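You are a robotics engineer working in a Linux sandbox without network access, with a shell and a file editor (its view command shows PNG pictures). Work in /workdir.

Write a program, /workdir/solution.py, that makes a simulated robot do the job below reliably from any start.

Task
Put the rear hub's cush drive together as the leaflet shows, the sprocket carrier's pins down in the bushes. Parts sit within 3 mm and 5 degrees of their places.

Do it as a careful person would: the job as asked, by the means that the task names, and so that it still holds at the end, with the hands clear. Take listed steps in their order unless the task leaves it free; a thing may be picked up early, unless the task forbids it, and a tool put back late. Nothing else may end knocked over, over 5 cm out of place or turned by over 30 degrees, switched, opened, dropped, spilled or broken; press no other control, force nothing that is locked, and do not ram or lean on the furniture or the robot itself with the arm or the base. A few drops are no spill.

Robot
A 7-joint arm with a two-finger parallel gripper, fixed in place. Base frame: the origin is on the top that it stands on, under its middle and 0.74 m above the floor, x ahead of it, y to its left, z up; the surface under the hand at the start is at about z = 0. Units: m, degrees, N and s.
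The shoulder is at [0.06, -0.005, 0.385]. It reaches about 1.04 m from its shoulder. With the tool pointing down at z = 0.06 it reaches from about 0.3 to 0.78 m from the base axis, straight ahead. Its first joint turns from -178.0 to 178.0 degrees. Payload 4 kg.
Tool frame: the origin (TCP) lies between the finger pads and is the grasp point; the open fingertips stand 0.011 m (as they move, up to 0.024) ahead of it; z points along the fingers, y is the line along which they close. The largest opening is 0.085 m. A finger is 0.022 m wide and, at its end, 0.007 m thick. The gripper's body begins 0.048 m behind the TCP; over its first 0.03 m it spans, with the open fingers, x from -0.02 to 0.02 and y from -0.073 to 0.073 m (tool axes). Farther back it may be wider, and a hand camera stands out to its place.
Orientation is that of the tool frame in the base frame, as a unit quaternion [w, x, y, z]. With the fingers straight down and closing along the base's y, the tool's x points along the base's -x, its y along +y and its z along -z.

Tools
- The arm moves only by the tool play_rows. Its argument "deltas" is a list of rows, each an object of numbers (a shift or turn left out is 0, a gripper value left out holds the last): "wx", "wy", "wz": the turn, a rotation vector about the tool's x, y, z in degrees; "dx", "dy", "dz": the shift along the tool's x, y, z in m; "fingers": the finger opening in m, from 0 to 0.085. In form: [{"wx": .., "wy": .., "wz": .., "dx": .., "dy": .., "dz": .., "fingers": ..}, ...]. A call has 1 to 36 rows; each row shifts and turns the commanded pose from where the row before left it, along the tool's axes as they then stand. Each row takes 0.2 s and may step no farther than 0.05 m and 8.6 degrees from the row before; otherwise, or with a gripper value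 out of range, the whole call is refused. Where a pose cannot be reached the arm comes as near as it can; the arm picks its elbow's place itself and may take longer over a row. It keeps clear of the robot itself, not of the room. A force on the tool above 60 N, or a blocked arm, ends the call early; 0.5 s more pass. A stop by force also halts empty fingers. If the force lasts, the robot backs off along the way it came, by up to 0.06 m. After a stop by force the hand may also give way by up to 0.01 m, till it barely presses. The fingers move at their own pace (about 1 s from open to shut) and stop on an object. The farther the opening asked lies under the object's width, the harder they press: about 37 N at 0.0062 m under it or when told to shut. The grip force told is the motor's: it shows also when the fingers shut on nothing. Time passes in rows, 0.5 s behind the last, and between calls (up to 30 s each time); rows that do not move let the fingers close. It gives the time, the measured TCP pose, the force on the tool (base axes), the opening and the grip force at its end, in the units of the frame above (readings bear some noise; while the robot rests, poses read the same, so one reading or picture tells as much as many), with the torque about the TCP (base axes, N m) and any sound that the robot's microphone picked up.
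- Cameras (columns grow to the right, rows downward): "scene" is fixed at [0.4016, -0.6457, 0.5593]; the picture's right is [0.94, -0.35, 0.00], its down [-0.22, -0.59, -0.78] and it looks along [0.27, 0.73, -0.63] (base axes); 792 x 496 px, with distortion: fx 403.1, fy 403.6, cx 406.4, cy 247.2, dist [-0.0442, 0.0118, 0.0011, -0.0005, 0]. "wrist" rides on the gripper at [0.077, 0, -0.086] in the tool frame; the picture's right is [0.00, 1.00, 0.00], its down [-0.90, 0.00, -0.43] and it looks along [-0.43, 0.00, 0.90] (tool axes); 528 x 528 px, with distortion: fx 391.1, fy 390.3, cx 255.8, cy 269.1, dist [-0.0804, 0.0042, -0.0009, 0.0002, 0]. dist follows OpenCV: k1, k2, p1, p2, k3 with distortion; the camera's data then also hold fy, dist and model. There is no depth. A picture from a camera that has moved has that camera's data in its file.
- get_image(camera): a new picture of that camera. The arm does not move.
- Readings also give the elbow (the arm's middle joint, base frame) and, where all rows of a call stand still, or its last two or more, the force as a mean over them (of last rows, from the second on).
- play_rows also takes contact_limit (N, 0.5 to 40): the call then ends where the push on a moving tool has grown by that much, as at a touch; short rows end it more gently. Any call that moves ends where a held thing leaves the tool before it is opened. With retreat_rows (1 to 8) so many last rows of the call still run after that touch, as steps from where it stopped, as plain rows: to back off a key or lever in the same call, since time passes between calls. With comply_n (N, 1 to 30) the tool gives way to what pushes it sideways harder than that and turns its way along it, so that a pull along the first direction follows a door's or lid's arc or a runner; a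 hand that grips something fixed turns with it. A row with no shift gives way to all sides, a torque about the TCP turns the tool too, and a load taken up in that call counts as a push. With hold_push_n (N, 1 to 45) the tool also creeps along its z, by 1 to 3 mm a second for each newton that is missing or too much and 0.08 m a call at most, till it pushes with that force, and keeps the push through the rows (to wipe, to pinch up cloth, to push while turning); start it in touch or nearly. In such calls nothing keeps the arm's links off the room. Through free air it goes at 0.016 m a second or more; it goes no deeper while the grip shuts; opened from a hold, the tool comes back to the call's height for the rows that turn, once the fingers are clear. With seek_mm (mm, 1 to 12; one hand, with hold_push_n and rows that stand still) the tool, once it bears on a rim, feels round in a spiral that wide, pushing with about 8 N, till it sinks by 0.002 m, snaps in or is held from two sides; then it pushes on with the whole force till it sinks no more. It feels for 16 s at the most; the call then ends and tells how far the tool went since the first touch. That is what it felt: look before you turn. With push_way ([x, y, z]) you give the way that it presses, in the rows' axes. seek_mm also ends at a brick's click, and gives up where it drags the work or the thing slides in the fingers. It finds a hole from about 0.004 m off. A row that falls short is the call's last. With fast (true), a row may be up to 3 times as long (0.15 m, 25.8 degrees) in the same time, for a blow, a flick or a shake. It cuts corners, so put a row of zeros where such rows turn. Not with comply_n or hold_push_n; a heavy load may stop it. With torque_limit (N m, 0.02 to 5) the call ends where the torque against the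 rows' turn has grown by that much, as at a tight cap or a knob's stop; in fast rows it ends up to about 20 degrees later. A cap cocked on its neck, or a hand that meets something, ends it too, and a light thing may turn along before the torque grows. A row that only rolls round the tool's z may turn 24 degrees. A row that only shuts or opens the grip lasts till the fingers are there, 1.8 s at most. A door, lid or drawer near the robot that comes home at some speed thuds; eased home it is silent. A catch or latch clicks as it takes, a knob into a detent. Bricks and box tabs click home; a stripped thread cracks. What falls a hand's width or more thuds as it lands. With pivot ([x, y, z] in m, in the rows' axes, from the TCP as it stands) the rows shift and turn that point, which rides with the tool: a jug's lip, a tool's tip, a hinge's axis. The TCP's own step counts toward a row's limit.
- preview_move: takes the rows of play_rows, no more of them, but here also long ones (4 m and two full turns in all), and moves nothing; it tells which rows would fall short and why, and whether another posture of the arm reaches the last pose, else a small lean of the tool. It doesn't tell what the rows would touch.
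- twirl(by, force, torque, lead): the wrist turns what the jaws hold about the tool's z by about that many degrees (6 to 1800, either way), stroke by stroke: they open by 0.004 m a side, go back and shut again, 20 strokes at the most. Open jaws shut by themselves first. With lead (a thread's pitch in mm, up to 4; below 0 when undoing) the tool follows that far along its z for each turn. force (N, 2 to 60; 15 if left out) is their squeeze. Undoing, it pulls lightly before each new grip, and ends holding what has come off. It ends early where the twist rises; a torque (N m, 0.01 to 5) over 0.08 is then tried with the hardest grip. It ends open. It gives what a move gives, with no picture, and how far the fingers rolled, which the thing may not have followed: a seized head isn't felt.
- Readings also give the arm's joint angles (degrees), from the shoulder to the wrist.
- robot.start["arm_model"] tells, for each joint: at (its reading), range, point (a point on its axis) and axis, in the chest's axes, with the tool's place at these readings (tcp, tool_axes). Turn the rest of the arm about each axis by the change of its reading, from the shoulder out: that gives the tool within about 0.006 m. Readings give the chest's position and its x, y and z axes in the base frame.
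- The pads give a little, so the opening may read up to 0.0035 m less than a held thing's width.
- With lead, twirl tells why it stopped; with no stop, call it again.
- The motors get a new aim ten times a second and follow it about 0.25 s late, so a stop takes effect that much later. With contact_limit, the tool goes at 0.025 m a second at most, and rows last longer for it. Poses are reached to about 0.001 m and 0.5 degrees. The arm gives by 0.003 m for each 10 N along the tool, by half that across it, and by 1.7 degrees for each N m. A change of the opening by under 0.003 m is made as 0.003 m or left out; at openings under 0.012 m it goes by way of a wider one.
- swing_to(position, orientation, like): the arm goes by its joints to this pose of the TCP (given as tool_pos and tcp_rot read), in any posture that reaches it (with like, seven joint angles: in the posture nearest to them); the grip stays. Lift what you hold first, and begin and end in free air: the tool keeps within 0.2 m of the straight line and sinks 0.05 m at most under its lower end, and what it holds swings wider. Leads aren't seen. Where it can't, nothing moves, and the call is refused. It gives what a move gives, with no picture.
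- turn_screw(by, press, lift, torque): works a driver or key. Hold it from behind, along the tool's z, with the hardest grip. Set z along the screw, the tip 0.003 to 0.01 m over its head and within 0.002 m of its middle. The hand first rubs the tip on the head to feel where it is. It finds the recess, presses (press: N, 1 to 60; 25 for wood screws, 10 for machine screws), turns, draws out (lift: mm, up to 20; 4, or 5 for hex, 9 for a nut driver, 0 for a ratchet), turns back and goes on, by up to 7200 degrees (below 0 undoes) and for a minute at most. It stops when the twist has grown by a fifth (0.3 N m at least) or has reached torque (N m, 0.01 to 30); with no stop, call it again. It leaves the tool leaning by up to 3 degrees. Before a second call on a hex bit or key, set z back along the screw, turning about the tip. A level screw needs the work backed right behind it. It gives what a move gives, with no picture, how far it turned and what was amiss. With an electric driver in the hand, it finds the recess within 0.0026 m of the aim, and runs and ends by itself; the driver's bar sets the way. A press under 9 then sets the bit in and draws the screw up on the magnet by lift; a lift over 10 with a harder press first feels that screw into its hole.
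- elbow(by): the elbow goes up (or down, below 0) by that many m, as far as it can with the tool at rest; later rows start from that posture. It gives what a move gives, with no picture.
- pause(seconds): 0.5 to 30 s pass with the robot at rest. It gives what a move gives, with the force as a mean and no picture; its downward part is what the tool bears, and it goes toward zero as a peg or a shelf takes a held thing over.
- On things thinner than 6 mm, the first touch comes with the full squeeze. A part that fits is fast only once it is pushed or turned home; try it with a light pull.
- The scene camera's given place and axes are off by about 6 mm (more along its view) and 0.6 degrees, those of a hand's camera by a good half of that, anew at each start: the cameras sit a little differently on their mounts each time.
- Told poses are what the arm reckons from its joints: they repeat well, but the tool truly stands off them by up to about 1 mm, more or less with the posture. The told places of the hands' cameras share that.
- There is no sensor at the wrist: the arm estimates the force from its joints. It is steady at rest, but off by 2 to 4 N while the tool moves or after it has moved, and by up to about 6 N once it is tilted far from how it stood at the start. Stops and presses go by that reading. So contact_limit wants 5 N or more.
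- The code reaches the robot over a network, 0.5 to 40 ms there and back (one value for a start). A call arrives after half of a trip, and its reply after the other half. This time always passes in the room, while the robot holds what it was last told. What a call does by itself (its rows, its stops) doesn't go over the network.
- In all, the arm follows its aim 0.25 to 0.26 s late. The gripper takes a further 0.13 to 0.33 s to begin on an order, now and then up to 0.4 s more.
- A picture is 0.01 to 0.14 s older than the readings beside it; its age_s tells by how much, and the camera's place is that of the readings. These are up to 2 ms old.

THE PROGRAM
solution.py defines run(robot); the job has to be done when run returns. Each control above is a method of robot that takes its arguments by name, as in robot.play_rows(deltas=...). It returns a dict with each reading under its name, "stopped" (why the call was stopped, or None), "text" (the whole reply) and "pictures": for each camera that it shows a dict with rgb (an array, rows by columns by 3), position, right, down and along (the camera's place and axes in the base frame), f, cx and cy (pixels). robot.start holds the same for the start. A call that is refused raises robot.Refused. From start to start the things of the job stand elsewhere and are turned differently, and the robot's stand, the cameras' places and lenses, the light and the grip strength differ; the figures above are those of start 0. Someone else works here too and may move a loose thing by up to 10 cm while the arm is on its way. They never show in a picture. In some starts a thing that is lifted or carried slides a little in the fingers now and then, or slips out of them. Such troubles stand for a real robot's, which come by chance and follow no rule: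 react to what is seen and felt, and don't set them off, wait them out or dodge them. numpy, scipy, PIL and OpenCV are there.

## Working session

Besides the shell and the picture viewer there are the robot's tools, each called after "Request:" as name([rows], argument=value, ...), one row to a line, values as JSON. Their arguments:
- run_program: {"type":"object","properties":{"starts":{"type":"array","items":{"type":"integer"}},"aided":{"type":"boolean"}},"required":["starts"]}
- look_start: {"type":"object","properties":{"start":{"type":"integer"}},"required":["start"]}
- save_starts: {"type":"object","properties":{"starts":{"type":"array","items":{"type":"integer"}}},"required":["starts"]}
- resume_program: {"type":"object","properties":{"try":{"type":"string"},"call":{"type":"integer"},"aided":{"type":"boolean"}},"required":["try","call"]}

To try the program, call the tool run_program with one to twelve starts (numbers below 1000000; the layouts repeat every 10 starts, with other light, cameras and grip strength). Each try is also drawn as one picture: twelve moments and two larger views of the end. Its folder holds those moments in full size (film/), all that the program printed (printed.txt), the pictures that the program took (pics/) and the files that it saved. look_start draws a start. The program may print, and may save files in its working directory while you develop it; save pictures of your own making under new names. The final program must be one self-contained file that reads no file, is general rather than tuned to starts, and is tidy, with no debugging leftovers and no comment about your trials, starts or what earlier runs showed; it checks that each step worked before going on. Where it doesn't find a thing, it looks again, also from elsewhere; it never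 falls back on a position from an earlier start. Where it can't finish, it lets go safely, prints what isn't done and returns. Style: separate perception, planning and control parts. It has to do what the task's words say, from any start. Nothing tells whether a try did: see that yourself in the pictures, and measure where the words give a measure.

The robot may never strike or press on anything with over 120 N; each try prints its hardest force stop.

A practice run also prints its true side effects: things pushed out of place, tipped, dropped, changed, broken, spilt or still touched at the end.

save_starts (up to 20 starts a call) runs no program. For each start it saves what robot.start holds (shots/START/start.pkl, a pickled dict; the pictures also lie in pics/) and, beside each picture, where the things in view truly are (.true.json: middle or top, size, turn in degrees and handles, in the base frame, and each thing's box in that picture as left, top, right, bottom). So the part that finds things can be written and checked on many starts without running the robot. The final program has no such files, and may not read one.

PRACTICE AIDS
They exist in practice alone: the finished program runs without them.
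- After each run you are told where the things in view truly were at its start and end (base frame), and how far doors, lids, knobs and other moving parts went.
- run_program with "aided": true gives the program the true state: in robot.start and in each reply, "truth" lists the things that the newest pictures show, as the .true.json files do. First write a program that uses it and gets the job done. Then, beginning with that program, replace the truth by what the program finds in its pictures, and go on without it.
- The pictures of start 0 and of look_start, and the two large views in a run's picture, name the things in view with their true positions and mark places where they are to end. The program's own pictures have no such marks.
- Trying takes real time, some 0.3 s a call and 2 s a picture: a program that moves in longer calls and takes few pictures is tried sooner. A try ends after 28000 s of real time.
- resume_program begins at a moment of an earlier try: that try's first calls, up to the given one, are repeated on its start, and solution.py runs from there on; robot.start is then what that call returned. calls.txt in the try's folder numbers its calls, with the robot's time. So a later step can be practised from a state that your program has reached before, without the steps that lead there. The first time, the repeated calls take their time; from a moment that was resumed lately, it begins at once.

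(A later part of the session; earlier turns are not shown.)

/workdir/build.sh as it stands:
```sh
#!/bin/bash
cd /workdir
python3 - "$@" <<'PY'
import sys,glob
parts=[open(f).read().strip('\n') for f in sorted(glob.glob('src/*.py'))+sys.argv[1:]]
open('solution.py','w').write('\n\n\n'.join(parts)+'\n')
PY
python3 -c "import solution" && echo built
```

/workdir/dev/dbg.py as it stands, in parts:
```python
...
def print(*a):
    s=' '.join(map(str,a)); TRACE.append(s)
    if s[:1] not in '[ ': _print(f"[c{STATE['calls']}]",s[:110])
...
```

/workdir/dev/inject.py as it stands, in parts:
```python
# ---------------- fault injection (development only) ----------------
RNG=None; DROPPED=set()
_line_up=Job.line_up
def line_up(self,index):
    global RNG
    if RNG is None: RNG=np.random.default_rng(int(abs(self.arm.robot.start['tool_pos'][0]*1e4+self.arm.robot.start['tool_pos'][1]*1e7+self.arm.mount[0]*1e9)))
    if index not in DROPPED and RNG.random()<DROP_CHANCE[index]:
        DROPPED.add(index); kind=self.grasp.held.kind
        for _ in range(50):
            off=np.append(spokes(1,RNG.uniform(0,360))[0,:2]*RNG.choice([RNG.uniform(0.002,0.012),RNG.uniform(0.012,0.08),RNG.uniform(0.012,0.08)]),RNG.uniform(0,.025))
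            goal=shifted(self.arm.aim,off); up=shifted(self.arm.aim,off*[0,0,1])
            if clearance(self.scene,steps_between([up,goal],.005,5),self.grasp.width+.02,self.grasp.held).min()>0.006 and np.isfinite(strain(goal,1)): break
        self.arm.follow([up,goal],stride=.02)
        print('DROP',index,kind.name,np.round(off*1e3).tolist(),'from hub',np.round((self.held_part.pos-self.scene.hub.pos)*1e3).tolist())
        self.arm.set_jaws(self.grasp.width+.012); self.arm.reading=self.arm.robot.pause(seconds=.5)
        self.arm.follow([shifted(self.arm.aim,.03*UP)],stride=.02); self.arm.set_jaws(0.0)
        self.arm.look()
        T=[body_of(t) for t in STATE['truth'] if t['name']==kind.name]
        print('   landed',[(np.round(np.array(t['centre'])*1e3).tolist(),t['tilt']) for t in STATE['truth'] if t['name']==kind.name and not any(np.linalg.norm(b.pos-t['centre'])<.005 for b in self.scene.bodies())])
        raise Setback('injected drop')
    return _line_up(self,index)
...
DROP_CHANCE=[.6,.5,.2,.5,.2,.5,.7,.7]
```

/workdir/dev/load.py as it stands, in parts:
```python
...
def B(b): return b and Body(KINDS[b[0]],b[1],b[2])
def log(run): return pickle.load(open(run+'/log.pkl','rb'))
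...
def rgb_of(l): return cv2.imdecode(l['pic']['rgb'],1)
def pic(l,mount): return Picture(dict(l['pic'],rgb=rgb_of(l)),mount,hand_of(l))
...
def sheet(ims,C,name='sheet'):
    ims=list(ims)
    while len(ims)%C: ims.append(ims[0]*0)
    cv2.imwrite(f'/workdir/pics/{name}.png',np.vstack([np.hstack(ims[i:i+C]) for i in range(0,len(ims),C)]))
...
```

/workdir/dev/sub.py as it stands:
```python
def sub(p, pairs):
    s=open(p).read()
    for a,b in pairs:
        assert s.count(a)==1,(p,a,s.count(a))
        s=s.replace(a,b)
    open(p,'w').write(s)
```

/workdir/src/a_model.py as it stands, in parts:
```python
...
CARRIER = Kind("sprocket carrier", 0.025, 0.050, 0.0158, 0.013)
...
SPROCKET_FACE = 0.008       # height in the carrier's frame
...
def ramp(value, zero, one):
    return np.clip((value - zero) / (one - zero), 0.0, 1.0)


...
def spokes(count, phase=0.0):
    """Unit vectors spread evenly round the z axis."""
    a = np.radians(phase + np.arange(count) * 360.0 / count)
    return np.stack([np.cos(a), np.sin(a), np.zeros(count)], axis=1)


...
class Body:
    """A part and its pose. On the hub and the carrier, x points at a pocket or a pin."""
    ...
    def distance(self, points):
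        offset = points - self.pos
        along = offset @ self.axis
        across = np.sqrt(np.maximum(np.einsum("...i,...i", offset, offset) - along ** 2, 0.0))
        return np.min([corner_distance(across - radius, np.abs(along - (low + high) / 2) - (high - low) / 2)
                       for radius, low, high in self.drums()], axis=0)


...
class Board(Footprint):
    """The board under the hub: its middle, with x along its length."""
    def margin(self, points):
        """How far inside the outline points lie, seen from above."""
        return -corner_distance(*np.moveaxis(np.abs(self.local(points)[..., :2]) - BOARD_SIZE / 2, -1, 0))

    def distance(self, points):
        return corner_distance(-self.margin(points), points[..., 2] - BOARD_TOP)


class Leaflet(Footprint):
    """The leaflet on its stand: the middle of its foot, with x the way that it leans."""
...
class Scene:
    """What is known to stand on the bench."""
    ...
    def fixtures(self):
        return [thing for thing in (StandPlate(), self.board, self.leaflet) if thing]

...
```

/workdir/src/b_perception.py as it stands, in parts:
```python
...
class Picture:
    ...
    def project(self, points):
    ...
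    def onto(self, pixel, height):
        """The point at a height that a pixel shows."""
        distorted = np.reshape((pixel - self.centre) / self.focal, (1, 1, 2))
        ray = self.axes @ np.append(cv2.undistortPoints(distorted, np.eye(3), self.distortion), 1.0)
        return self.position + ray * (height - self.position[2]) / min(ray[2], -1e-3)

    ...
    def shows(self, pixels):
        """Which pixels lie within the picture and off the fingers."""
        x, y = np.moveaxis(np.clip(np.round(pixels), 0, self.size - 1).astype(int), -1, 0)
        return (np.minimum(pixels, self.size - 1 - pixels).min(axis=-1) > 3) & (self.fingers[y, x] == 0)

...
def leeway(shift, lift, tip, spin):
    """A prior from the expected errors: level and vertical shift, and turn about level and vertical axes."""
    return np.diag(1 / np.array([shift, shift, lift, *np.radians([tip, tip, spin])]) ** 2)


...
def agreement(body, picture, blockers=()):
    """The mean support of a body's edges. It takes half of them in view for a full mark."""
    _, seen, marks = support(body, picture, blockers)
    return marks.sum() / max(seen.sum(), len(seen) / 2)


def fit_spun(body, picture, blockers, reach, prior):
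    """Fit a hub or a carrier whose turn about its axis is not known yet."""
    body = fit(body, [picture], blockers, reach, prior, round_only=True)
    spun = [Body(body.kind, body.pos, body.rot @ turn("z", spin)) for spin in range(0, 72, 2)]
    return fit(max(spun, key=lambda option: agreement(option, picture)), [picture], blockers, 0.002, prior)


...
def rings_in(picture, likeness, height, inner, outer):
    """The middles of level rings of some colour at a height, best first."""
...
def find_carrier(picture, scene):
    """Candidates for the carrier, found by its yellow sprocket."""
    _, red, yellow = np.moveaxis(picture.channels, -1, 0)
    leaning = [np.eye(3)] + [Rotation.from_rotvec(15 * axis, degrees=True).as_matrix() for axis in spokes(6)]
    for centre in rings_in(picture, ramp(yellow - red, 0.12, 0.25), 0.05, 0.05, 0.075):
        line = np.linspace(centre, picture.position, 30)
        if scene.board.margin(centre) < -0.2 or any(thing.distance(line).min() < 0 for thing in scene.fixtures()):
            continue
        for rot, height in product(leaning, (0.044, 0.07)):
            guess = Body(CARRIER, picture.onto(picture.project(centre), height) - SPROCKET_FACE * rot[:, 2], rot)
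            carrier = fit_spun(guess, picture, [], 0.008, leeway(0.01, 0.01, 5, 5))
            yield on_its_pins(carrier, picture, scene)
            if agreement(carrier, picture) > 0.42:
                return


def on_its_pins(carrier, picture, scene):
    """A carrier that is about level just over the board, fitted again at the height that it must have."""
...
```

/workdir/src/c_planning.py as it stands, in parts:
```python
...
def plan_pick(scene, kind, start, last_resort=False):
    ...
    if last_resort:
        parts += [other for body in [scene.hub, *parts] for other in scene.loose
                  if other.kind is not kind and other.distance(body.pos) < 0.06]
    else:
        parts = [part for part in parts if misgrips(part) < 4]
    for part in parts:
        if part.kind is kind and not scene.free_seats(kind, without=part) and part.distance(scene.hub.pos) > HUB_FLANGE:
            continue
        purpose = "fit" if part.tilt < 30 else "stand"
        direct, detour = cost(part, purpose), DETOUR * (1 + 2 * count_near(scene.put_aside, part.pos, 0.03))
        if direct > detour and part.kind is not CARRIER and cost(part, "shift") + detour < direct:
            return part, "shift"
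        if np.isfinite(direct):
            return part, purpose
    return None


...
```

Request:
run_program(starts=[702,708,718,712], aided=true)

```text
start 702: the program ran to its end; ended at 1011 s after 522 calls; force stops 0; side effects: none; picture: runs/029_start702/film.png
truly, at the start (base frame, m): brass distance tube middle [0.382, 0.534, 0.031], turned 87.0 degrees; cush bush middle [0.057, 0.529, 0.015], turned 93.0 degrees; cush bush middle [0.066, 0.696, 0.015], turned -89.0 degrees; cush bush middle [0.419, 0.704, 0.015], turned 87.0 degrees; cush bush middle [0.192, 0.59, 0.027], turned 101.0 degrees; cush bush middle [0.263, 0.651, 0.027], turned 27.0 degrees; sprocket carrier middle [0.24, 0.23, 0.037], turned -90.0 degrees; black axle spacer middle [0.366, 0.285, 0.03], turned -126.0 degrees; rear wheel hub middle [0.205, 0.43, 0.028], turned -90.0 degrees; rear hub board middle [0.24, 0.43, 0.006], turned -90.0 degrees
truly, at the end (base frame, m): brass distance tube middle [0.205, 0.43, 0.043], turned 79.0 degrees; sprocket carrier middle [0.205, 0.431, 0.061], turned -90.0 degrees; black axle spacer middle [0.205, 0.431, 0.08], turned 128.0 degrees; rear wheel hub middle [0.205, 0.43, 0.028], turned -90.0 degrees; rear hub board middle [0.24, 0.43, 0.006], turned -90.0 degrees; cush drive leaflet middle [0.513, 0.42, 0.133], turned -90.0 degrees
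[c44] DROP 0 brass distance tube [21.0, 14.0, 4.0] from hub [20.0, 14.0, 51.0]
[c49] Looking again: injected drop.
[c153] DROP 3 cush bush [-0.0, 6.0, 10.0] from hub [-37.0, 35.0, 53.0]
[c158] Looking again: injected drop.
[c243] DROP 4 cush bush [-2.0, -1.0, 11.0] from hub [-41.0, -29.0, 54.0]
[c248] Looking again: injected drop.
[c337] DROP 5 cush bush [8.0, -19.0, 4.0] from hub [22.0, -64.0, 46.0]
[c342] Looking again: injected drop.
[c399] DROP 6 sprocket carrier [-3.0, 10.0, 14.0] from hub [-3.0, 10.0, 77.0]
[c404] Looking again: injected drop.
[c461] DROP 7 black axle spacer [28.0, -4.0, 23.0] from hub [29.0, -4.0, 111.0]
[c466] Looking again: injected drop.
[c522] The cush drive is together.
[c522] real 1613 cpu 280 pictures 127

start 708: the program ran to its end; ended at 929 s after 506 calls; force stops 0; side effects: none; picture: runs/029_start708/film.png
truly, at the start (base frame, m): brass distance tube middle [0.354, 0.614, 0.013], turned 90.0 degrees; cush bush middle [0.019, 0.692, 0.015], turned 88.0 degrees; cush bush middle [0.182, 0.567, 0.027], turned -55.0 degrees; cush bush middle [0.121, 0.71, 0.027], turned -111.0 degrees; cush bush middle [0.114, 0.601, 0.027], turned -25.0 degrees; cush bush middle [0.265, 0.64, 0.027], turned -90.0 degrees; sprocket carrier middle [0.242, 0.151, 0.036], turned 106.0 degrees; black axle spacer middle [0.354, 0.335, 0.015], turned 89.0 degrees
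truly, at the end (base frame, m): brass distance tube middle [0.155, 0.43, 0.043], turned 67.0 degrees; sprocket carrier middle [0.155, 0.43, 0.061], turned 54.0 degrees; black axle spacer middle [0.155, 0.43, 0.08], turned -54.0 degrees; rear wheel hub middle [0.155, 0.43, 0.028], turned -90.0 degrees; rear hub board middle [0.19, 0.43, 0.006], turned -90.0 degrees; cush drive leaflet middle [0.472, 0.43, 0.133], turned -90.0 degrees
[c76] DROP 1 cush bush [22.0, -13.0, 3.0] from hub [69.0, -13.0, 46.0]
[c81] Looking again: injected drop.
[c107] Looking again: the cush bush is not between the fingers.
[c138] DROP 2 cush bush [9.0, 3.0, 0.0] from hub [24.0, 48.0, 42.0]
[c143] Looking again: injected drop.
[c187] Looking again: the arm stopped short (stopped in row 5: the held thing left the tool; the commanded pose is no
[c203] DROP 3 cush bush [-38.0, 8.0, 14.0] from hub [-76.0, 36.0, 57.0]
[c208] Looking again: injected drop.
[c251] Looking again: the arm stopped short (stopped in row 27: the held thing left the tool; the commanded pose is n
[c265] Looking again: the arm stopped short (stopped in row 8: the held thing left the tool; the commanded pose is no
[c411] DROP 6 sprocket carrier [-56.0, -38.0, 10.0] from hub [-56.0, -38.0, 71.0]
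[c416] Looking again: injected drop.
[c484] Looking again: the arm stopped short (stopped in row 4: the held thing left the tool; the commanded pose is no
[c506] The cush drive is together.
[c506] real 1422 cpu 194 pictures 119

start 718: the program ran to its end; ended at 1095 s after 598 calls; force stops 0; side effects: none; picture: runs/029_start718/film.png
truly, at the start (base frame, m): brass distance tube middle [0.354, 0.614, 0.013], turned 90.0 degrees; cush bush middle [0.019, 0.692, 0.015], turned 88.0 degrees; cush bush middle [0.182, 0.567, 0.027], turned -54.0 degrees; cush bush middle [0.121, 0.71, 0.027], turned -111.0 degrees; cush bush middle [0.114, 0.601, 0.027], turned -24.0 degrees; cush bush middle [0.265, 0.64, 0.027], turned -90.0 degrees; sprocket carrier middle [0.242, 0.151, 0.036], turned 106.0 degrees; black axle spacer middle [0.354, 0.335, 0.015], turned 89.0 degrees; rear wheel hub middle [0.155, 0.43, 0.028], turned -90.0 degrees; rear hub board middle [0.19, 0.43, 0.006], turned -90.0 degrees
truly, at the end (base frame, m): brass distance tube middle [0.155, 0.43, 0.043], turned -61.0 degrees; sprocket carrier middle [0.156, 0.43, 0.061], turned 54.0 degrees; black axle spacer middle [0.155, 0.43, 0.08], turned 6.0 degrees; rear wheel hub middle [0.155, 0.43, 0.028], turned -90.0 degrees; rear hub board middle [0.19, 0.43, 0.006], turned -90.0 degrees; cush drive leaflet middle [0.472, 0.43, 0.133], turned -90.0 degrees
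[c61] DROP 0 brass distance tube [-37.0, -63.0, 3.0] from hub [-37.0, -63.0, 50.0]
[c66] Looking again: injected drop.
[c129] Looking again: the arm stopped short (stopped in row 6: the held thing left the tool; the commanded pose is no
[c172] Looking again: the arm stopped short (stopped in row 6: the held thing left the tool; the commanded pose is no
[c282] Looking again: the arm stopped short (stopped in row 6: the held thing left the tool; the commanded pose is no
[c298] DROP 4 cush bush [46.0, -24.0, 19.0] from hub [7.0, -52.0, 62.0]
[c303] Looking again: injected drop.
[c364] Looking again: the arm stopped short (stopped in row 7: the held thing left the tool; the commanded pose is no
[c411] DROP 5 cush bush [-39.0, 3.0, 18.0] from hub [-24.0, -42.0, 62.0]
[c416] Looking again: injected drop.
[c478] DROP 6 sprocket carrier [-60.0, -15.0, 18.0] from hub [-59.0, -14.0, 82.0]
[c483] Looking again: injected drop.
[c527] Looking again: the arm stopped short (stopped in row 11: the held thing left the tool; the commanded pose is n
[c543] DROP 7 black axle spacer [1.0, 7.0, 11.0] from hub [-0.0, 8.0, 100.0]
[c548] Looking again: injected drop.
[c598] The cush drive is together.
[c598] real 1670 cpu 216 pictures 138

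start 712: the program ran to its end; ended at 1848 s after 1116 calls; force stops 0; side effects: none; picture: runs/029_start712/film.png
truly, at the start (base frame, m): brass distance tube middle [0.382, 0.534, 0.031], turned 87.0 degrees; cush bush middle [0.057, 0.529, 0.015], turned 93.0 degrees; cush bush middle [0.066, 0.696, 0.015], turned -89.0 degrees; cush bush middle [0.419, 0.704, 0.015], turned 87.0 degrees; cush bush middle [0.192, 0.59, 0.027], turned 101.0 degrees; cush bush middle [0.263, 0.651, 0.027], turned 27.0 degrees; sprocket carrier middle [0.24, 0.23, 0.037], turned -90.0 degrees; black axle spacer middle [0.366, 0.285, 0.03], turned -126.0 degrees; rear wheel hub middle [0.205, 0.43, 0.028], turned -90.0 degrees; rear hub board middle [0.24, 0.43, 0.006], turned -90.0 degrees
truly, at the end (base frame, m): brass distance tube middle [0.205, 0.43, 0.043], turned 88.0 degrees; cush bush middle [0.167, 0.457, 0.039], turned 128.0 degrees; cush bush middle [0.22, 0.385, 0.039], turned 169.0 degrees; cush bush middle [0.252, 0.43, 0.039], turned 126.0 degrees; cush bush middle [0.22, 0.474, 0.039], turned 26.0 degrees; sprocket carrier middle [0.136, 0.415, 0.057], turned -75.0 degrees; black axle spacer middle [0.366, 0.285, 0.03], turned -126.0 degrees
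[c44] DROP 0 brass distance tube [28.0, -26.0, 14.0] from hub [28.0, -26.0, 60.0]
[c49] Looking again: injected drop.
[c102] DROP 1 cush bush [-19.0, 37.0, 11.0] from hub [29.0, 37.0, 54.0]
[c107] Looking again: injected drop.
[c227] DROP 4 cush bush [16.0, -65.0, 8.0] from hub [-23.0, -93.0, 51.0]
[c232] Looking again: injected drop.
[c333] DROP 5 cush bush [8.0, 32.0, 14.0] from hub [23.0, -13.0, 58.0]
[c338] Looking again: injected drop.
[c383] Looking again: the cush bush is not as it was seen.
[c413] DROP 6 sprocket carrier [-45.0, -22.0, 17.0] from hub [-44.0, -22.0, 80.0]
[c418] Looking again: injected drop.
[c485] Looking again: the sprocket carrier is not as it was seen.
[c557] Looking again: the hand met something on its way to the sprocket carrier.
[c579] Looking again: the hand met something on its way to the sprocket carrier.
[c600] Looking again: the hand met something on its way to the sprocket carrier.
[c699] Looking again: the hand met something on its way to the sprocket carrier.
[c791] Looking again: the hand met something on its way to the sprocket carrier.
[c889] Looking again: the hand met something on its way to the sprocket carrier.
[c975] Looking again: the hand met something on its way to the sprocket carrier.
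[c1115] Looking again: there is no clear way to the next pose.
[c1116] Not done. Still to fit: sprocket carrier, black axle spacer.
[c1116] real 3040 cpu 514 pictures 280
```

```bash
cd /workdir; grep -n "DROP 6" runs/029_start712/trace.txt; awk '/DROP 6/{f=1} f' runs/029_start712/trace.txt | grep -v "observe\|preview" | cut -c1-210 | head -90
```

```text
175:DROP 6 sprocket carrier [-45.0, -22.0, 17.0] from hub [-44.0, -22.0, 80.0]
DROP 6 sprocket carrier [-45.0, -22.0, 17.0] from hub [-44.0, -22.0, 80.0]
   landed [([136.0, 416.0, 57.0], 36)]
Looking again: injected drop.
[857s c418] recover
[863s c423]  locate_hub
[866s c426]  inspect hub[204.9, 431.3, 28.0]t0.0
      fallen 3 [] [0, 1, 2, 3, 4, 5] 9.0
       elbow tcp [0.1934, 0.4385, 0.1669] F [0.7, 0.4, 0.1] w 0.0848 E 0.714 J [86, 38, 19, 103, -18, 41, -87] 
[951s c481] pick carrier[138.5, 416.9, 50.6]t31.9 stand
       elbow tcp [-0.0505, 0.4487, 0.2189] F [0.2, 0.7, -0.7] w 0.0848 E 0.7321 J [90, 35, -20, 99, 15, 49, -57] 
Looking again: the sprocket carrier is not as it was seen.
[960s c485] recover
[963s c488]  locate_hub
[967s c491]  inspect hub[204.9, 431.5, 28.0]t0.0
      fallen 3 [] [0, 1, 2, 3, 4, 5] 8.4
       elbow tcp [0.2182, 0.4319, 0.167] F [1.1, 0.9, 0.2] w 0.0848 E 0.712 J [59, 39, -17, 102, 16, 41, 97] 
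       elbow tcp [0.4187, 0.6187, 0.1807] F [1.0, 1.0, 0.6] w 0.0848 E 0.615 J [82, 57, 16, 74, 38, 34, -89] 
[1059s c550] pick carrier[138.1, 416.9, 52.4]t33.2 stand
       elbow tcp [-0.0501, 0.4491, 0.219] F [0.6, 1.8, -0.3] w 0.0848 E 0.7339 J [93, 34, -16, 98, 12, 49, -54] 
       play_rows tcp [0.1305, 0.4229, 0.0816] F [1.1, -0.5, 0.8] w 0.0659 E 0.6491 J [88, 51, -1, 98, 17, 44, -63] stopped in row 14: the force on the tool changed by as much 
Looking again: the hand met something on its way to the sprocket carrier.
[1074s c557] recover
[1076s c560]  locate_hub
[1079s c563]  inspect hub[204.9, 431.3, 28.0]t0.0
      fallen 3 ['carrier[135.4, 417.8, 58.3]t36.1m0.51'] [0, 1, 2, 3, 4, 5] 8.5
[1091s c572] pick carrier[135.4, 417.8, 58.3]t36.1 stand
       elbow tcp [0.219, 0.4312, 0.1668] F [0.7, 1.1, 0.4] w 0.0848 E 0.7128 J [60, 39, -14, 102, 13, 41, 98] 
       play_rows tcp [0.142, 0.4185, 0.0872] F [-1.5, 0.5, 1.5] w 0.0659 E 0.6421 J [52, 53, -26, 102, 10, 38, 116] stopped in row 13: the force on the tool changed by as much 
Looking again: the hand met something on its way to the sprocket carrier.
[1114s c579] recover
[1117s c582]  locate_hub
[1119s c585]  inspect hub[204.8, 431.1, 28.0]t0.0
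      fallen 3 ['carrier[135.8, 417.1, 58.6]t36.3m0.38'] [0, 1, 2, 3, 4, 5] 8.5
[1130s c594] pick carrier[135.8, 417.1, 58.6]t36.3 stand
       play_rows tcp [0.1353, 0.417, 0.0836] F [-0.1, 0.5, 1.5] w 0.0659 E 0.6718 J [93, 47, 22, 112, -39, 29, -28] stopped in row 14: the force on the tool changed by as much 
Looking again: the hand met something on its way to the sprocket carrier.
[1152s c600] recover
[1154s c603]  locate_hub
[1157s c606]  inspect hub[205.0, 431.5, 28.0]t0.0
      fallen 3 ['carrier[135.3, 417.7, 58.2]t36.1m0.52'] [0, 1, 2, 3, 4, 5] 8.7
       elbow tcp [0.4184, 0.6186, 0.1812] F [-0.1, 1.4, -0.7] w 0.0848 E 0.613 J [83, 57, 19, 74, 35, 34, -87] 
       elbow tcp [-0.0502, 0.4495, 0.2194] F [0.6, 1.5, 0.1] w 0.0848 E 0.732 J [90, 35, -20, 98, 15, 50, -57] 
       elbow tcp [-0.0502, 0.4494, 0.2193] F [0.9, 1.3, 0.1] w 0.0848 E 0.7331 J [92, 34, -18, 98, 13, 49, -55] 
[1267s c692] pick carrier[138.0, 417.1, 52.9]t33.3 stand
       play_rows tcp [0.1356, 0.4089, 0.0825] F [-0.7, 1.6, 1.2] w 0.0659 E 0.6879 J [74, 44, 0, 131, -146, 14, 62] stopped in row 14: the force on the tool changed by as much 
Looking again: the hand met something on its way to the sprocket carrier.
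[1286s c699] recover
[1288s c702]  locate_hub
[1288s c702]   straighten_arm
       swing_to tcp [0.27, 0.3638, 0.3597] F [-0.7, 1.5, 0.6] w 0.0848 E 0.7862 J [59, 18, 0, 94, 0, 68, 0] 
[1311s c709]  inspect hub[205.1, 431.3, 28.0]t0.0
      fallen 3 ['carrier[135.5, 417.7, 58.2]t35.9m0.52'] [0, 1, 2, 3, 4, 5] 8.6
       elbow tcp [0.2634, 0.4297, 0.2877] F [-0.6, 0.9, 0.8] w 0.0848 E 0.7388 J [38, 33, -17, 92, -17, 61, 106] 
       elbow tcp [0.373, 0.6563, 0.1808] F [-0.2, 0.7, 0.2] w 0.0848 E 0.595 J [87, 60, 19, 67, 31, 41, -86] 
       elbow tcp [0.0034, 0.6274, 0.1801] F [-2.3, 1.5, 1.0] w 0.0848 E 0.6451 J [71, 52, -12, 86, -48, 40, 110] 
       elbow tcp [-0.1234, 0.2604, 0.2187] F [0.1, 1.4, 0.3] w 0.0848 E 0.743 J [81, 32, -61, 124, 40, 46, -18] 
[1432s c784] pick carrier[134.3, 417.6, 58.6]t34.3 stand
       play_rows tcp [0.1146, 0.4097, 0.0675] F [-0.5, 0.5, -0.8] w 0.0659 E 0.5021 J [105, 74, -23, 115, 91, 84, 1] stopped in row 14: the force on the tool changed by as much 
Looking again: the hand met something on its way to the sprocket carrier.
[1454s c791] recover
[1460s c795]  locate_hub
       elbow tcp [0.1145, 0.3993, 0.1709] F [-0.8, 1.4, 0.1] w 0.0848 E 0.7309 J [65, 35, -16, 111, 2, 37, 100] 
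[1466s c799]  inspect hub[205.0, 431.3, 28.0]t0.0
      fallen 3 ['carrier[136.0, 417.2, 58.3]t36.2m0.38'] [0, 1, 2, 3, 4, 5] 8.8
       elbow tcp [-0.0397, 0.3903, 0.2191] F [-0.7, 0.9, -0.8] w 0.0853 E 0.7553 J [90, 29, -20, 110, 14, 44, -58] 
       elbow tcp [0.4997, 0.0086, 0.1956] F [1.1, -0.2, -0.5] w 0.0848 E 0.7281 J [38, 35, 22, 117, 40, 30, -115] 
[1569s c883] pick carrier[136.2, 417.8, 57.6]t35.4 stand
       play_rows tcp [0.1325, 0.4254, 0.0834] F [0.8, 1.5, 1.4] w 0.0659 E 0.6231 J [71, 56, -24, 93, 33, 56, -74] stopped in row 14: the force on the tool changed by as much 
Looking again: the hand met something on its way to the sprocket carrier.
[1582s c889] recover
[1584s c892]  locate_hub
[1587s c895]  inspect hub[204.8, 431.5, 28.0]t0.0
      fallen 3 ['carrier[135.5, 417.3, 58.5]t35.8m0.52'] [0, 1, 2, 3, 4, 5] 9.0
       elbow tcp [0.2183, 0.4319, 0.1668] F [-0.3, 1.1, 0.0] w 0.0853 E 0.71 J [57, 40, -19, 102, 18, 41, 94] 
       elbow tcp [-0.0919, 0.5948, 0.1806] F [0.0, 1.5, 0.8] w 0.0853 E 0.6561 J [106, 50, -25, 96, 85, 52, -126] 
       elbow tcp [-0.0203, 0.5006, 0.2193] F [0.1, 1.3, 0.1] w 0.0853 E 0.7142 J [89, 39, -16, 89, 12, 54, -49] 
       elbow tcp [0.4479, 0.6712, 0.1811] F [-0.3, 1.1, -0.2] w 0.0853 E 0.5669 J [67, 64, -14, 56, -118, -53, 88] 
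[1689s c956] straighten_arm
       swing_to tcp [0.2701, 0.363, 0.3601] F [0.6, 2.2, -0.3] w 0.0848 E 0.7858 J [60, 18, 0, 94, 0, 68, 0] 
[1717s c969] pick carrier[136.4, 417.3, 57.0]t34.9 stand
       play_rows tcp [0.1373, 0.4173, 0.0847] F [-0.1, 0.1, 1.2] w 0.0659 E 0.6798 J [73, 46, -7, 111, 6, 24, -69] stopped in row 14: the force on the tool changed by as much 
Looking again: the hand met something on its way to the sprocket carrier.
[1730s c975] recover
[1732s c978]  locate_hub
[1734s c981]  inspect hub[205.1, 431.3, 28.0]t0.0
      fallen 3 ['carrier[135.5, 416.9, 58.3]t35.8m0.53'] [0, 1, 2, 3, 4, 5] 8.7
       elbow tcp [0.2188, 0.4312, 0.1673] F [1.3, 1.8, 0.3] w 0.0853 E 0.7141 J [60, 39, -14, 102, 14, 41, 98] 
       elbow tcp [-0.026, 0.7731, 0.1806] F [-2.7, 2.7, -0.2] w 0.0853 E 0.5819 J [80, 62, -11, 61, -36, 37, 77] 
       elbow tcp [-0.1337, 0.2013, 0.2197] F [0.3, 1.3, -1.5] w 0.0853 E 0.6299 J [80, 55, -93, 130, 61, 70, -56] 
       elbow tcp [-0.1337, 0.2011, 0.2196] F [0.3, 1.4, -1.5] w 0.0853 E 0.63 J [80, 55, -93, 130, 61, 70, -56] 
```

View /workdir/runs/029_start712/film.png

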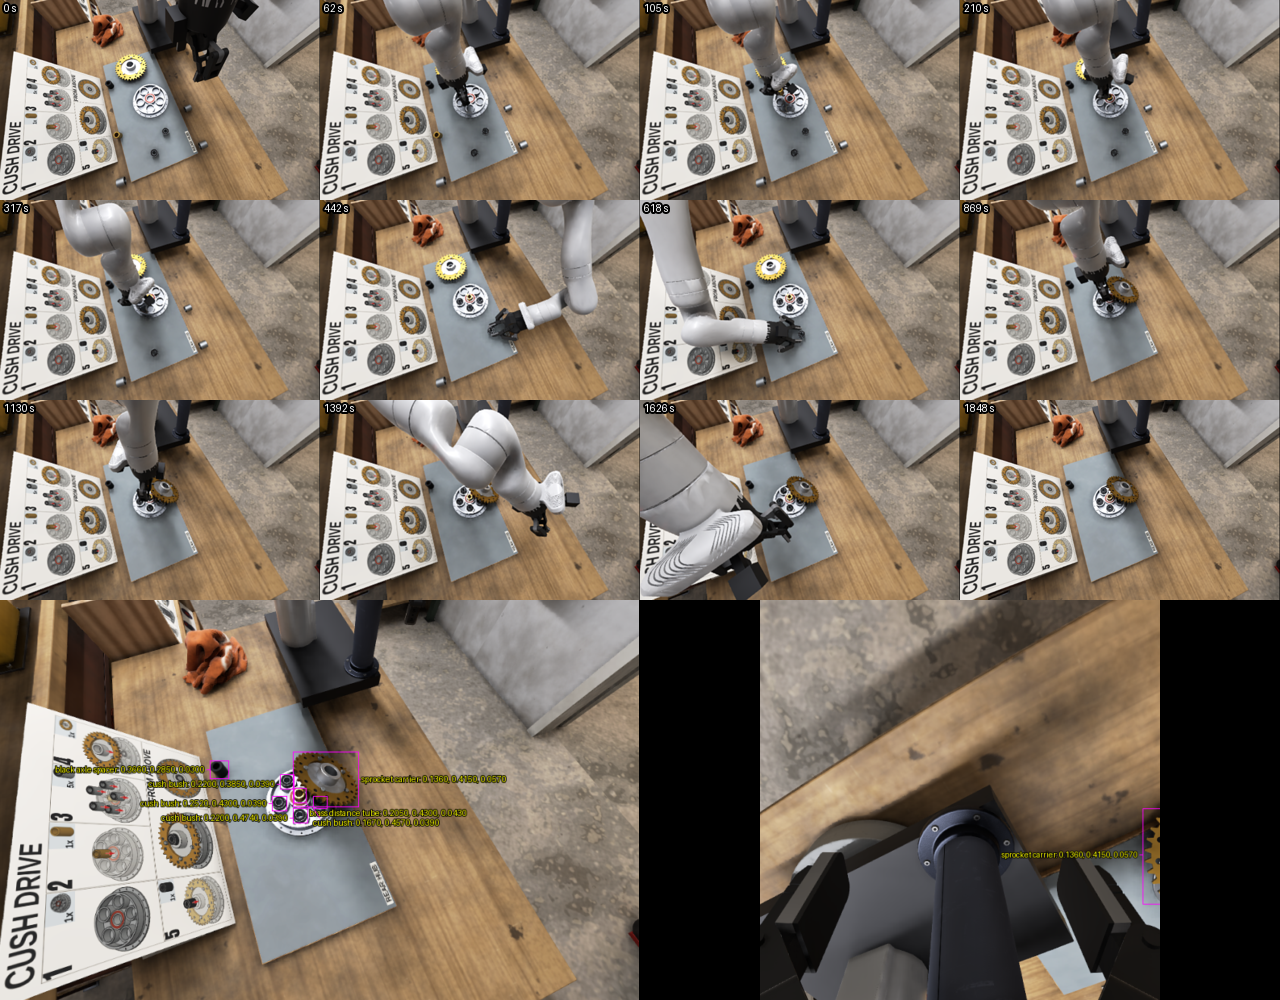

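```bash
cd /workdir; cat > /tmp/e.py <<'EOF'
exec(open('/workdir/dev/load.py').read())
r='/workdir/runs/029_start712'; L=log(r)
def find_carrier2(picture, scene, tilts):
    _, red, yellow = np.moveaxis(picture.channels, -1, 0)
    leaning = [np.eye(3)] + [Rotation.from_rotvec(t * axis, degrees=True).as_matrix() for t in tilts for axis in spokes(6)]
    for centre in rings_in(picture, ramp(yellow - red, 0.12, 0.25), 0.05, 0.05, 0.075):
        line = np.linspace(centre, picture.position, 30)
        if scene.board.margin(centre) < -0.2 or any(thing.distance(line).min() < 0 for thing in scene.fixtures()):
            continue
        for rot, height in product(leaning, (0.044, 0.07)):
            guess = Body(CARRIER, picture.onto(picture.project(centre), height) - SPROCKET_FACE * rot[:, 2], rot)
            carrier = fit_spun(guess, picture, [], 0.008, leeway(0.01, 0.01, 5, 5))
            yield on_its_pins(carrier, picture, scene)
            if agreement(carrier, picture) > 0.42:
                return
ims=[]
for l in L:
    if not 418<l['call']<500: continue
    s=Scene(); s.hub=B(l['hub']); s.board=Board(*l['board']); s.leaflet=l['leaflet'] and Leaflet(*l['leaflet']); s.filled=set(l['filled'])
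    p=pic(l,l['mount'])
    if not p.shows(p.project(np.array([[.136,.415,.057]])))[0]: continue
    out=[]
    _, red, yellow = np.moveaxis(p.channels, -1, 0)
    n=len(rings_in(p, ramp(yellow - red, 0.12, 0.25), 0.05, 0.05, 0.075))
    for tilts in ((15,),(15,30)):
        t0=time.time(); C=[(agreement(c,p),c) for c in find_carrier2(p,s,tilts)]
        b=max(C,key=lambda x:x[0]) if C else None
        out.append(f"{b[0]:.2f} {np.round(b[1].pos*1e3)} t{b[1].tilt:.0f} {time.time()-t0:.1f}s" if b else 'none')
    print(l['call'],l['tag'],n,out)
    ims.append(cv2.resize(rgb_of(l)[...,::-1],(352,352)))
sheet(ims[:12],4)
EOF
python3 /tmp/e.py
```

```text
423 recover 1 ['0.09 [147. 422.  72.] t16 0.8s', '0.11 [142. 420.  58.] t43 1.6s']
426 recover/locate_hub 1 ['0.10 [140. 418.  67.] t24 0.9s', '0.48 [135. 418.  58.] t36 1.5s']
429 recover/inspect 1 ['0.10 [142. 420.  58.] t4 0.9s', '0.10 [142. 420.  58.] t4 1.7s']
432 recover/inspect 1 ['0.07 [113. 399.  22.] t22 0.9s', '0.41 [136. 418.  58.] t36 1.6s']
435 recover/inspect 1 ['0.07 [107. 412.  32.] t17 0.8s', '0.38 [136. 417.  58.] t36 1.6s']
439 recover 1 ['0.10 [141. 424.  48.] t16 0.8s', '0.42 [137. 418.  60.] t36 1.5s']
442 recover 0 ['none', 'none']
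445 recover 0 ['none', 'none']
454 recover 1 ['0.18 [141. 417.  53.] t27 0.9s', '0.18 [142. 417.  55.] t28 1.5s']
485 pick 1 ['0.06 [134. 419.  54.] t13 0.8s', '0.37 [136. 418.  58.] t36 1.6s']
488 recover 1 ['0.08 [144. 423.  64.] t17 0.9s', '0.08 [144. 423.  64.] t17 1.5s']
491 recover/locate_hub 1 ['0.09 [135. 417.  56.] t19 0.8s', '0.40 [136. 418.  58.] t36 1.6s']
494 recover/inspect 1 ['0.06 [113. 421.  39.] t23 0.9s', '0.37 [136. 417.  58.] t36 1.6s']
497 recover/inspect 1 ['0.08 [115. 401.  25.] t22 0.8s', '0.40 [136. 418.  58.] t36 1.6s']
```

View /workdir/pics/sheet.png

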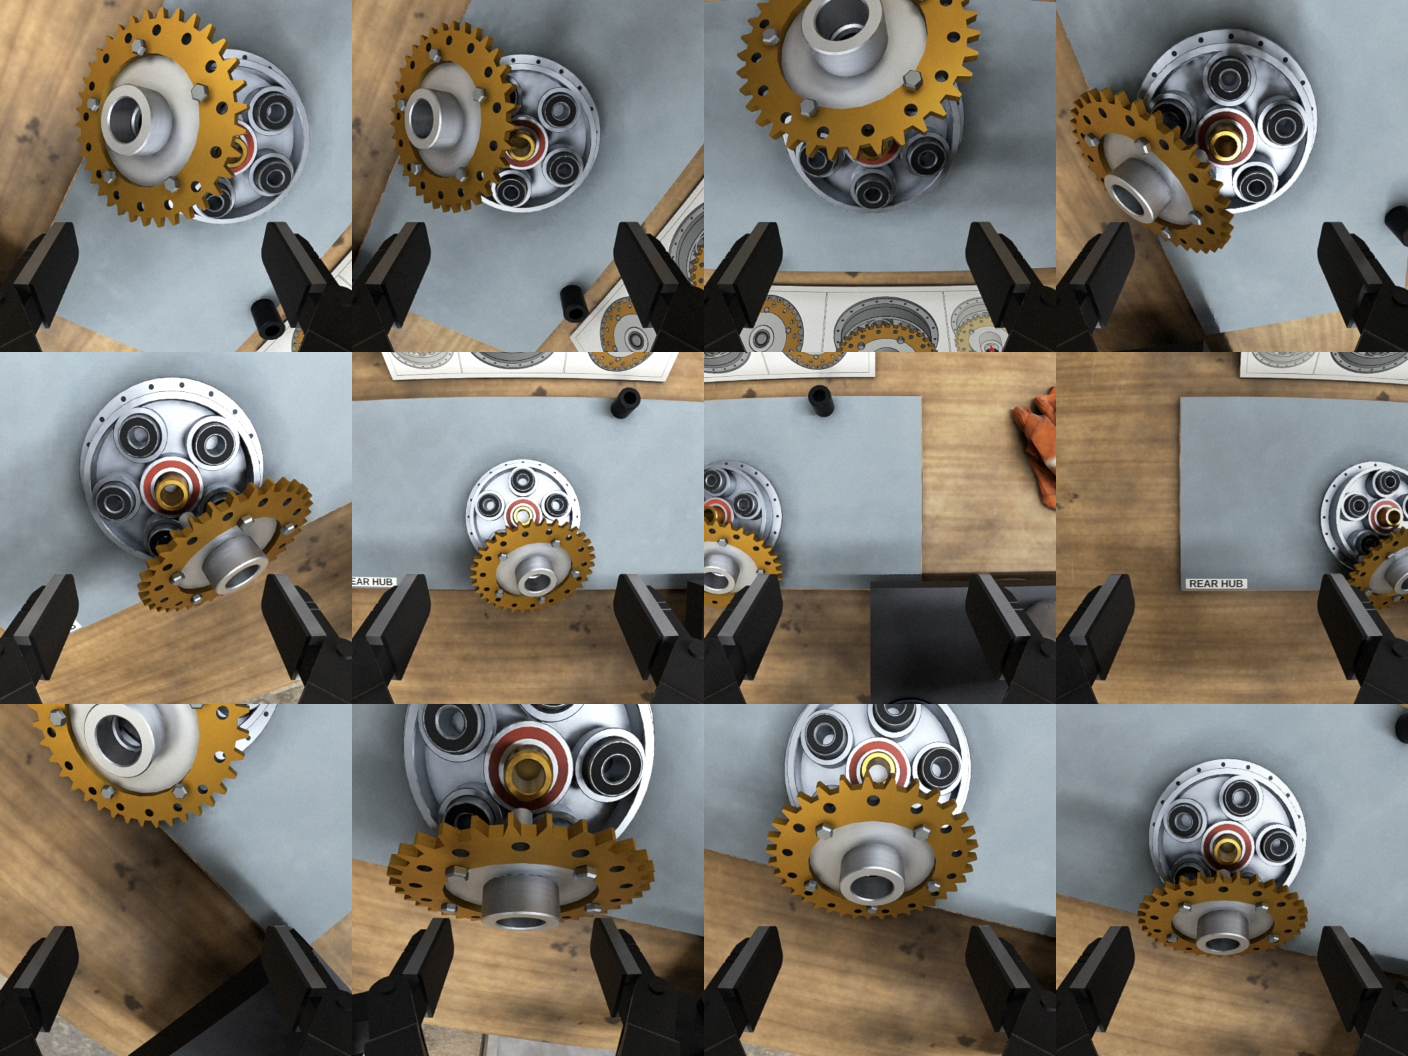

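```bash
cd /workdir; cat > /tmp/p.py <<'EOF'
exec(open('/workdir/dev/sub.py').read())
sub('/workdir/src/b_perception.py',[('''    leaning = [np.eye(3)] + [Rotation.from_rotvec(15 * axis, degrees=True).as_matrix() for axis in spokes(6)]
''','''    leaning = Rotation.from_rotvec([np.zeros(3), *15 * spokes(6), *30 * spokes(8)], degrees=True).as_matrix()
''')])
sub('/workdir/src/c_planning.py',[('''purpose = "fit" if part.tilt < 30 else "stand"''','''purpose = "fit" if part.tilt < 30 or part.kind is CARRIER else "stand"''')])
s=open('/workdir/dev/inject.py').read()
s=s.replace("DROPPED=set()","DROPPED=[]").replace("if index not in DROPPED and RNG.random()<DROP_CHANCE[index]:","if index==6 and len(DROPPED)<3:").replace("DROPPED.add(index)","DROPPED.append(index)")
s=s.replace("RNG.choice([RNG.uniform(0.002,0.012),RNG.uniform(0.012,0.08),RNG.uniform(0.012,0.08)])","RNG.uniform(0.03,0.11)")
open('/workdir/dev/inject_carrier.py','w').write(s)
EOF
python3 /tmp/p.py; ./build.sh dev/dbg.py dev/inject_carrier.py; cp -r src backup/src_030
```

```text
built
```

Request:
run_program(starts=[722,721,724,726,728,729], aided=true)

```text
start 722: the program ran to its end; ended at 594 s after 315 calls; force stops 0; side effects: none; picture: runs/030_start722/film.png
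truly, at the start (base frame, m): brass distance tube middle [0.382, 0.534, 0.031], turned 87.0 degrees; cush bush middle [0.057, 0.529, 0.015], turned 93.0 degrees; cush bush middle [0.065, 0.696, 0.015], turned -89.0 degrees; cush bush middle [0.418, 0.704, 0.015], turned 87.0 degrees; cush bush middle [0.192, 0.59, 0.027], turned 101.0 degrees; cush bush middle [0.263, 0.651, 0.027], turned 27.0 degrees; sprocket carrier middle [0.24, 0.23, 0.037], turned -90.0 degrees; black axle spacer middle [0.366, 0.285, 0.03], turned -126.0 degrees; cush drive leaflet middle [0.513, 0.42, 0.133], turned -90.0 degrees; rear hub board middle [0.24, 0.43, 0.006], turned -90.0 degrees; rear wheel hub middle [0.205, 0.43, 0.028], turned -90.0 degrees
truly, at the end (base frame, m): brass distance tube middle [0.205, 0.43, 0.043], turned 86.0 degrees; cush bush middle [0.219, 0.385, 0.039], turned 52.0 degrees; sprocket carrier middle [0.205, 0.429, 0.061], turned -90.0 degrees; black axle spacer middle [0.205, 0.429, 0.08], turned -126.0 degrees; rear wheel hub middle [0.205, 0.43, 0.028], turned -90.0 degrees; rear hub board middle [0.24, 0.43, 0.006], turned -90.0 degrees; cush drive leaflet middle [0.513, 0.42, 0.133], turned -90.0 degrees
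[c193] DROP 6 sprocket carrier [87.0, 42.0, 8.0] from hub [87.0, 41.0, 70.0]
[c198] Looking again: injected drop.
[c226] DROP 6 sprocket carrier [-11.0, -77.0, 15.0] from hub [-11.0, -78.0, 78.0]
[c231] Looking again: injected drop.
[c260] DROP 6 sprocket carrier [98.0, 30.0, 10.0] from hub [98.0, 30.0, 73.0]
[c265] Looking again: injected drop.
[c315] The cush drive is together.
[c315] real 952 cpu 125 pictures 77

start 721: the program ran to its end; ended at 512 s after 294 calls; force stops 0; side effects: none; picture: runs/030_start721/film.png
truly, at the start (base frame, m): brass distance tube middle [0.402, 0.596, 0.031], turned -109.0 degrees; cush bush middle [0.224, 0.635, 0.027], turned -112.0 degrees; cush bush middle [0.465, 0.703, 0.015], turned -88.0 degrees; cush bush middle [0.211, 0.704, 0.027], turned -132.0 degrees; cush bush middle [0.176, 0.565, 0.027], turned 112.0 degrees; cush bush middle [0.365, 0.64, 0.027], turned -90.0 degrees; sprocket carrier middle [0.315, 0.209, 0.037], turned -172.0 degrees; black axle spacer middle [0.336, 0.578, 0.03], turned -8.0 degrees; rear wheel hub middle [0.255, 0.43, 0.028], turned -90.0 degrees
truly, at the end (base frame, m): brass distance tube middle [0.255, 0.43, 0.043], turned -108.0 degrees; sprocket carrier middle [0.256, 0.43, 0.061], turned -162.0 degrees; black axle spacer middle [0.255, 0.43, 0.08], turned -8.0 degrees; rear wheel hub middle [0.255, 0.43, 0.028], turned -90.0 degrees; rear hub board middle [0.29, 0.43, 0.006], turned -90.0 degrees; cush drive leaflet middle [0.56, 0.456, 0.133], turned -89.0 degrees
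[c169] DROP 6 sprocket carrier [42.0, -0.0, 21.0] from hub [42.0, -0.0, 84.0]
[c174] Looking again: injected drop.
[c206] DROP 6 sprocket carrier [-15.0, 43.0, 6.0] from hub [-16.0, 44.0, 69.0]
[c211] Looking again: injected drop.
[c239] DROP 6 sprocket carrier [-15.0, 104.0, 11.0] from hub [-15.0, 102.0, 73.0]
[c244] Looking again: injected drop.
[c294] The cush drive is together.
[c294] real 880 cpu 109 pictures 74

start 724: the program ran to its end; ended at 796 s after 445 calls; force stops 0; side effects: none; picture: runs/030_start724/film.png
truly, at the start (base frame, m): brass distance tube middle [0.379, 0.557, 0.031], turned 23.0 degrees; cush bush middle [0.127, 0.555, 0.027], turned -5.0 degrees; cush bush middle [0.152, 0.717, 0.027], turned -65.0 degrees; cush bush middle [0.278, 0.694, 0.027], turned 38.0 degrees; cush bush middle [0.345, 0.755, 0.015], turned 3.0 degrees; cush bush middle [0.358, 0.651, 0.027], turned 167.0 degrees; sprocket carrier middle [0.291, 0.168, 0.037], turned -107.0 degrees; black axle spacer middle [0.335, 0.429, 0.03], turned 63.0 degrees; cush drive leaflet middle [0.512, 0.428, 0.133], turned -90.0 degrees; rear wheel hub middle [0.205, 0.43, 0.028], turned -90.0 degrees; rear hub board middle [0.24, 0.43, 0.006], turned -90.0 degrees
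truly, at the end (base frame, m): brass distance tube middle [0.205, 0.43, 0.043], turned 24.0 degrees; sprocket carrier middle [0.205, 0.431, 0.061], turned -18.0 degrees; black axle spacer middle [0.205, 0.431, 0.08], turned 64.0 degrees; rear wheel hub middle [0.205, 0.43, 0.028], turned -90.0 degrees; rear hub board middle [0.24, 0.43, 0.006], turned -90.0 degrees; cush drive leaflet middle [0.512, 0.428, 0.133], turned -90.0 degrees
[c89] Looking again: the cush bush is not as it was seen.
[c100] Looking again: the arm stopped short (stopped in row 9: the held thing left the tool; the commanded pose is no
[c113] Looking again: the arm stopped short (stopped in row 6: the held thing left the tool; the commanded pose is no
[c216] Looking again: the arm stopped short (stopped in row 7: the held thing left the tool; the commanded pose is no
[c232] DROP 6 sprocket carrier [-66.0, -79.0, 10.0] from hub [-66.0, -79.0, 73.0]
[c237] Looking again: injected drop.
[c262] DROP 6 sprocket carrier [80.0, 50.0, 10.0] from hub [80.0, 50.0, 73.0]
[c267] Looking again: injected drop.
[c381] DROP 6 sprocket carrier [20.0, -72.0, 20.0] from hub [19.0, -72.0, 82.0]
[c386] Looking again: injected drop.
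[c445] The cush drive is together.
[c445] real 1254 cpu 177 pictures 114

start 726: the program ran to its end; ended at 663 s after 380 calls; force stops 0; side effects: none; picture: runs/030_start726/film.png
truly, at the start (base frame, m): brass distance tube middle [0.379, 0.323, 0.031], turned -134.0 degrees; cush bush middle [0.165, 0.521, 0.027], turned -126.0 degrees; cush bush middle [0.124, 0.654, 0.015], turned 89.0 degrees; cush bush middle [0.228, 0.642, 0.027], turned -9.0 degrees; cush bush middle [0.325, 0.607, 0.027], turned 107.0 degrees; cush bush middle [0.316, 0.522, 0.027], turned 106.0 degrees; sprocket carrier middle [0.29, 0.18, 0.037], turned -90.0 degrees; black axle spacer middle [0.416, 0.389, 0.03], turned 141.0 degrees; rear wheel hub middle [0.255, 0.38, 0.028], turned -90.0 degrees; cush drive leaflet middle [0.564, 0.389, 0.133], turned -89.0 degrees; rear hub board middle [0.29, 0.38, 0.006], turned -90.0 degrees
truly, at the end (base frame, m): brass distance tube middle [0.255, 0.38, 0.043], turned -134.0 degrees; sprocket carrier middle [0.254, 0.38, 0.061], turned -162.0 degrees; black axle spacer middle [0.254, 0.38, 0.08], turned 142.0 degrees; rear wheel hub middle [0.255, 0.38, 0.028], turned -90.0 degrees; rear hub board middle [0.29, 0.38, 0.006], turned -90.0 degrees; cush drive leaflet middle [0.564, 0.389, 0.133], turned -89.0 degrees
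[c182] DROP 6 sprocket carrier [-61.0, -9.0, 12.0] from hub [-62.0, -10.0, 75.0]
[c187] Looking again: injected drop.
[c277] DROP 6 sprocket carrier [-2.0, -30.0, 18.0] from hub [-1.0, -31.0, 81.0]
[c282] Looking again: injected drop.
[c323] DROP 6 sprocket carrier [-19.0, 105.0, 17.0] from hub [-18.0, 105.0, 80.0]
[c328] Looking again: injected drop.
[c380] The cush drive is together.
[c380] real 1108 cpu 156 pictures 97

start 728: the program ran to its end; ended at 565 s after 309 calls; force stops 0; side effects: none; picture: runs/030_start728/film.png
truly, at the start (base frame, m): brass distance tube middle [0.354, 0.614, 0.013], turned 90.0 degrees; cush bush middle [0.019, 0.692, 0.015], turned 88.0 degrees; cush bush middle [0.182, 0.567, 0.027], turned -55.0 degrees; cush bush middle [0.121, 0.71, 0.027], turned -111.0 degrees; cush bush middle [0.114, 0.601, 0.027], turned -25.0 degrees; cush bush middle [0.265, 0.64, 0.027], turned -90.0 degrees; sprocket carrier middle [0.242, 0.151, 0.036], turned 106.0 degrees; black axle spacer middle [0.354, 0.335, 0.015], turned 89.0 degrees; rear wheel hub middle [0.155, 0.43, 0.028], turned -90.0 degrees; rear hub board middle [0.19, 0.43, 0.006], turned -90.0 degrees
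truly, at the end (base frame, m): brass distance tube middle [0.155, 0.43, 0.043], turned 67.0 degrees; cush bush middle [0.17, 0.386, 0.039], turned 41.0 degrees; sprocket carrier middle [0.155, 0.43, 0.061], turned 126.0 degrees; black axle spacer middle [0.155, 0.43, 0.08], turned -71.0 degrees; rear wheel hub middle [0.155, 0.43, 0.028], turned -90.0 degrees; rear hub board middle [0.19, 0.43, 0.006], turned -90.0 degrees; cush drive leaflet middle [0.472, 0.43, 0.133], turned -90.0 degrees
[c60] Looking again: the arm stopped short (stopped in row 4: the held thing left the tool; the commanded pose is no
[c215] DROP 6 sprocket carrier [-34.0, -55.0, 9.0] from hub [-35.0, -55.0, 72.0]
[c220] Looking again: injected drop.
[c247] Looking again: the arm stopped short (stopped in row 15: the held thing left the tool; the commanded pose is n
[c309] The cush drive is together.
[c309] real 961 cpu 114 pictures 75

start 729: the program ran to its end; ended at 613 s after 338 calls; force stops 0; side effects: none; picture: runs/030_start729/film.png
truly, at the start (base frame, m): brass distance tube middle [0.422, 0.539, 0.031], turned 18.0 degrees; cush bush middle [0.244, 0.807, 0.015], turned -4.0 degrees; cush bush middle [0.167, 0.609, 0.027], turned 119.0 degrees; cush bush middle [0.319, 0.765, 0.027], turned 177.0 degrees; cush bush middle [0.151, 0.723, 0.027], turned -162.0 degrees; cush bush middle [0.314, 0.69, 0.027], turned -103.0 degrees; sprocket carrier middle [0.29, 0.28, 0.037], turned -90.0 degrees; black axle spacer middle [0.454, 0.307, 0.015], turned 89.0 degrees; rear wheel hub middle [0.255, 0.48, 0.028], turned -90.0 degrees; rear hub board middle [0.29, 0.48, 0.006], turned -90.0 degrees
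truly, at the end (base frame, m): brass distance tube middle [0.255, 0.48, 0.043], turned 20.0 degrees; sprocket carrier middle [0.254, 0.48, 0.061], turned -90.0 degrees; black axle spacer middle [0.254, 0.48, 0.08], turned -82.0 degrees; rear wheel hub middle [0.255, 0.48, 0.028], turned -90.0 degrees; rear hub board middle [0.29, 0.48, 0.006], turned -90.0 degrees; cush drive leaflet middle [0.571, 0.48, 0.133], turned -90.0 degrees
[c75] Looking again: the arm stopped short (stopped in row 6: the held thing left the tool; the commanded pose is no
[c178] DROP 6 sprocket carrier [-48.0, -31.0, 15.0] from hub [-48.0, -31.0, 78.0]
[c183] Looking again: injected drop.
[c211] DROP 6 sprocket carrier [-59.0, 65.0, 4.0] from hub [-59.0, 65.0, 68.0]
[c216] Looking again: injected drop.
[c244] DROP 6 sprocket carrier [75.0, -18.0, 16.0] from hub [75.0, -18.0, 79.0]
[c249] Looking again: injected drop.
[c338] The cush drive is together.
[c338] real 1027 cpu 115 pictures 80
```

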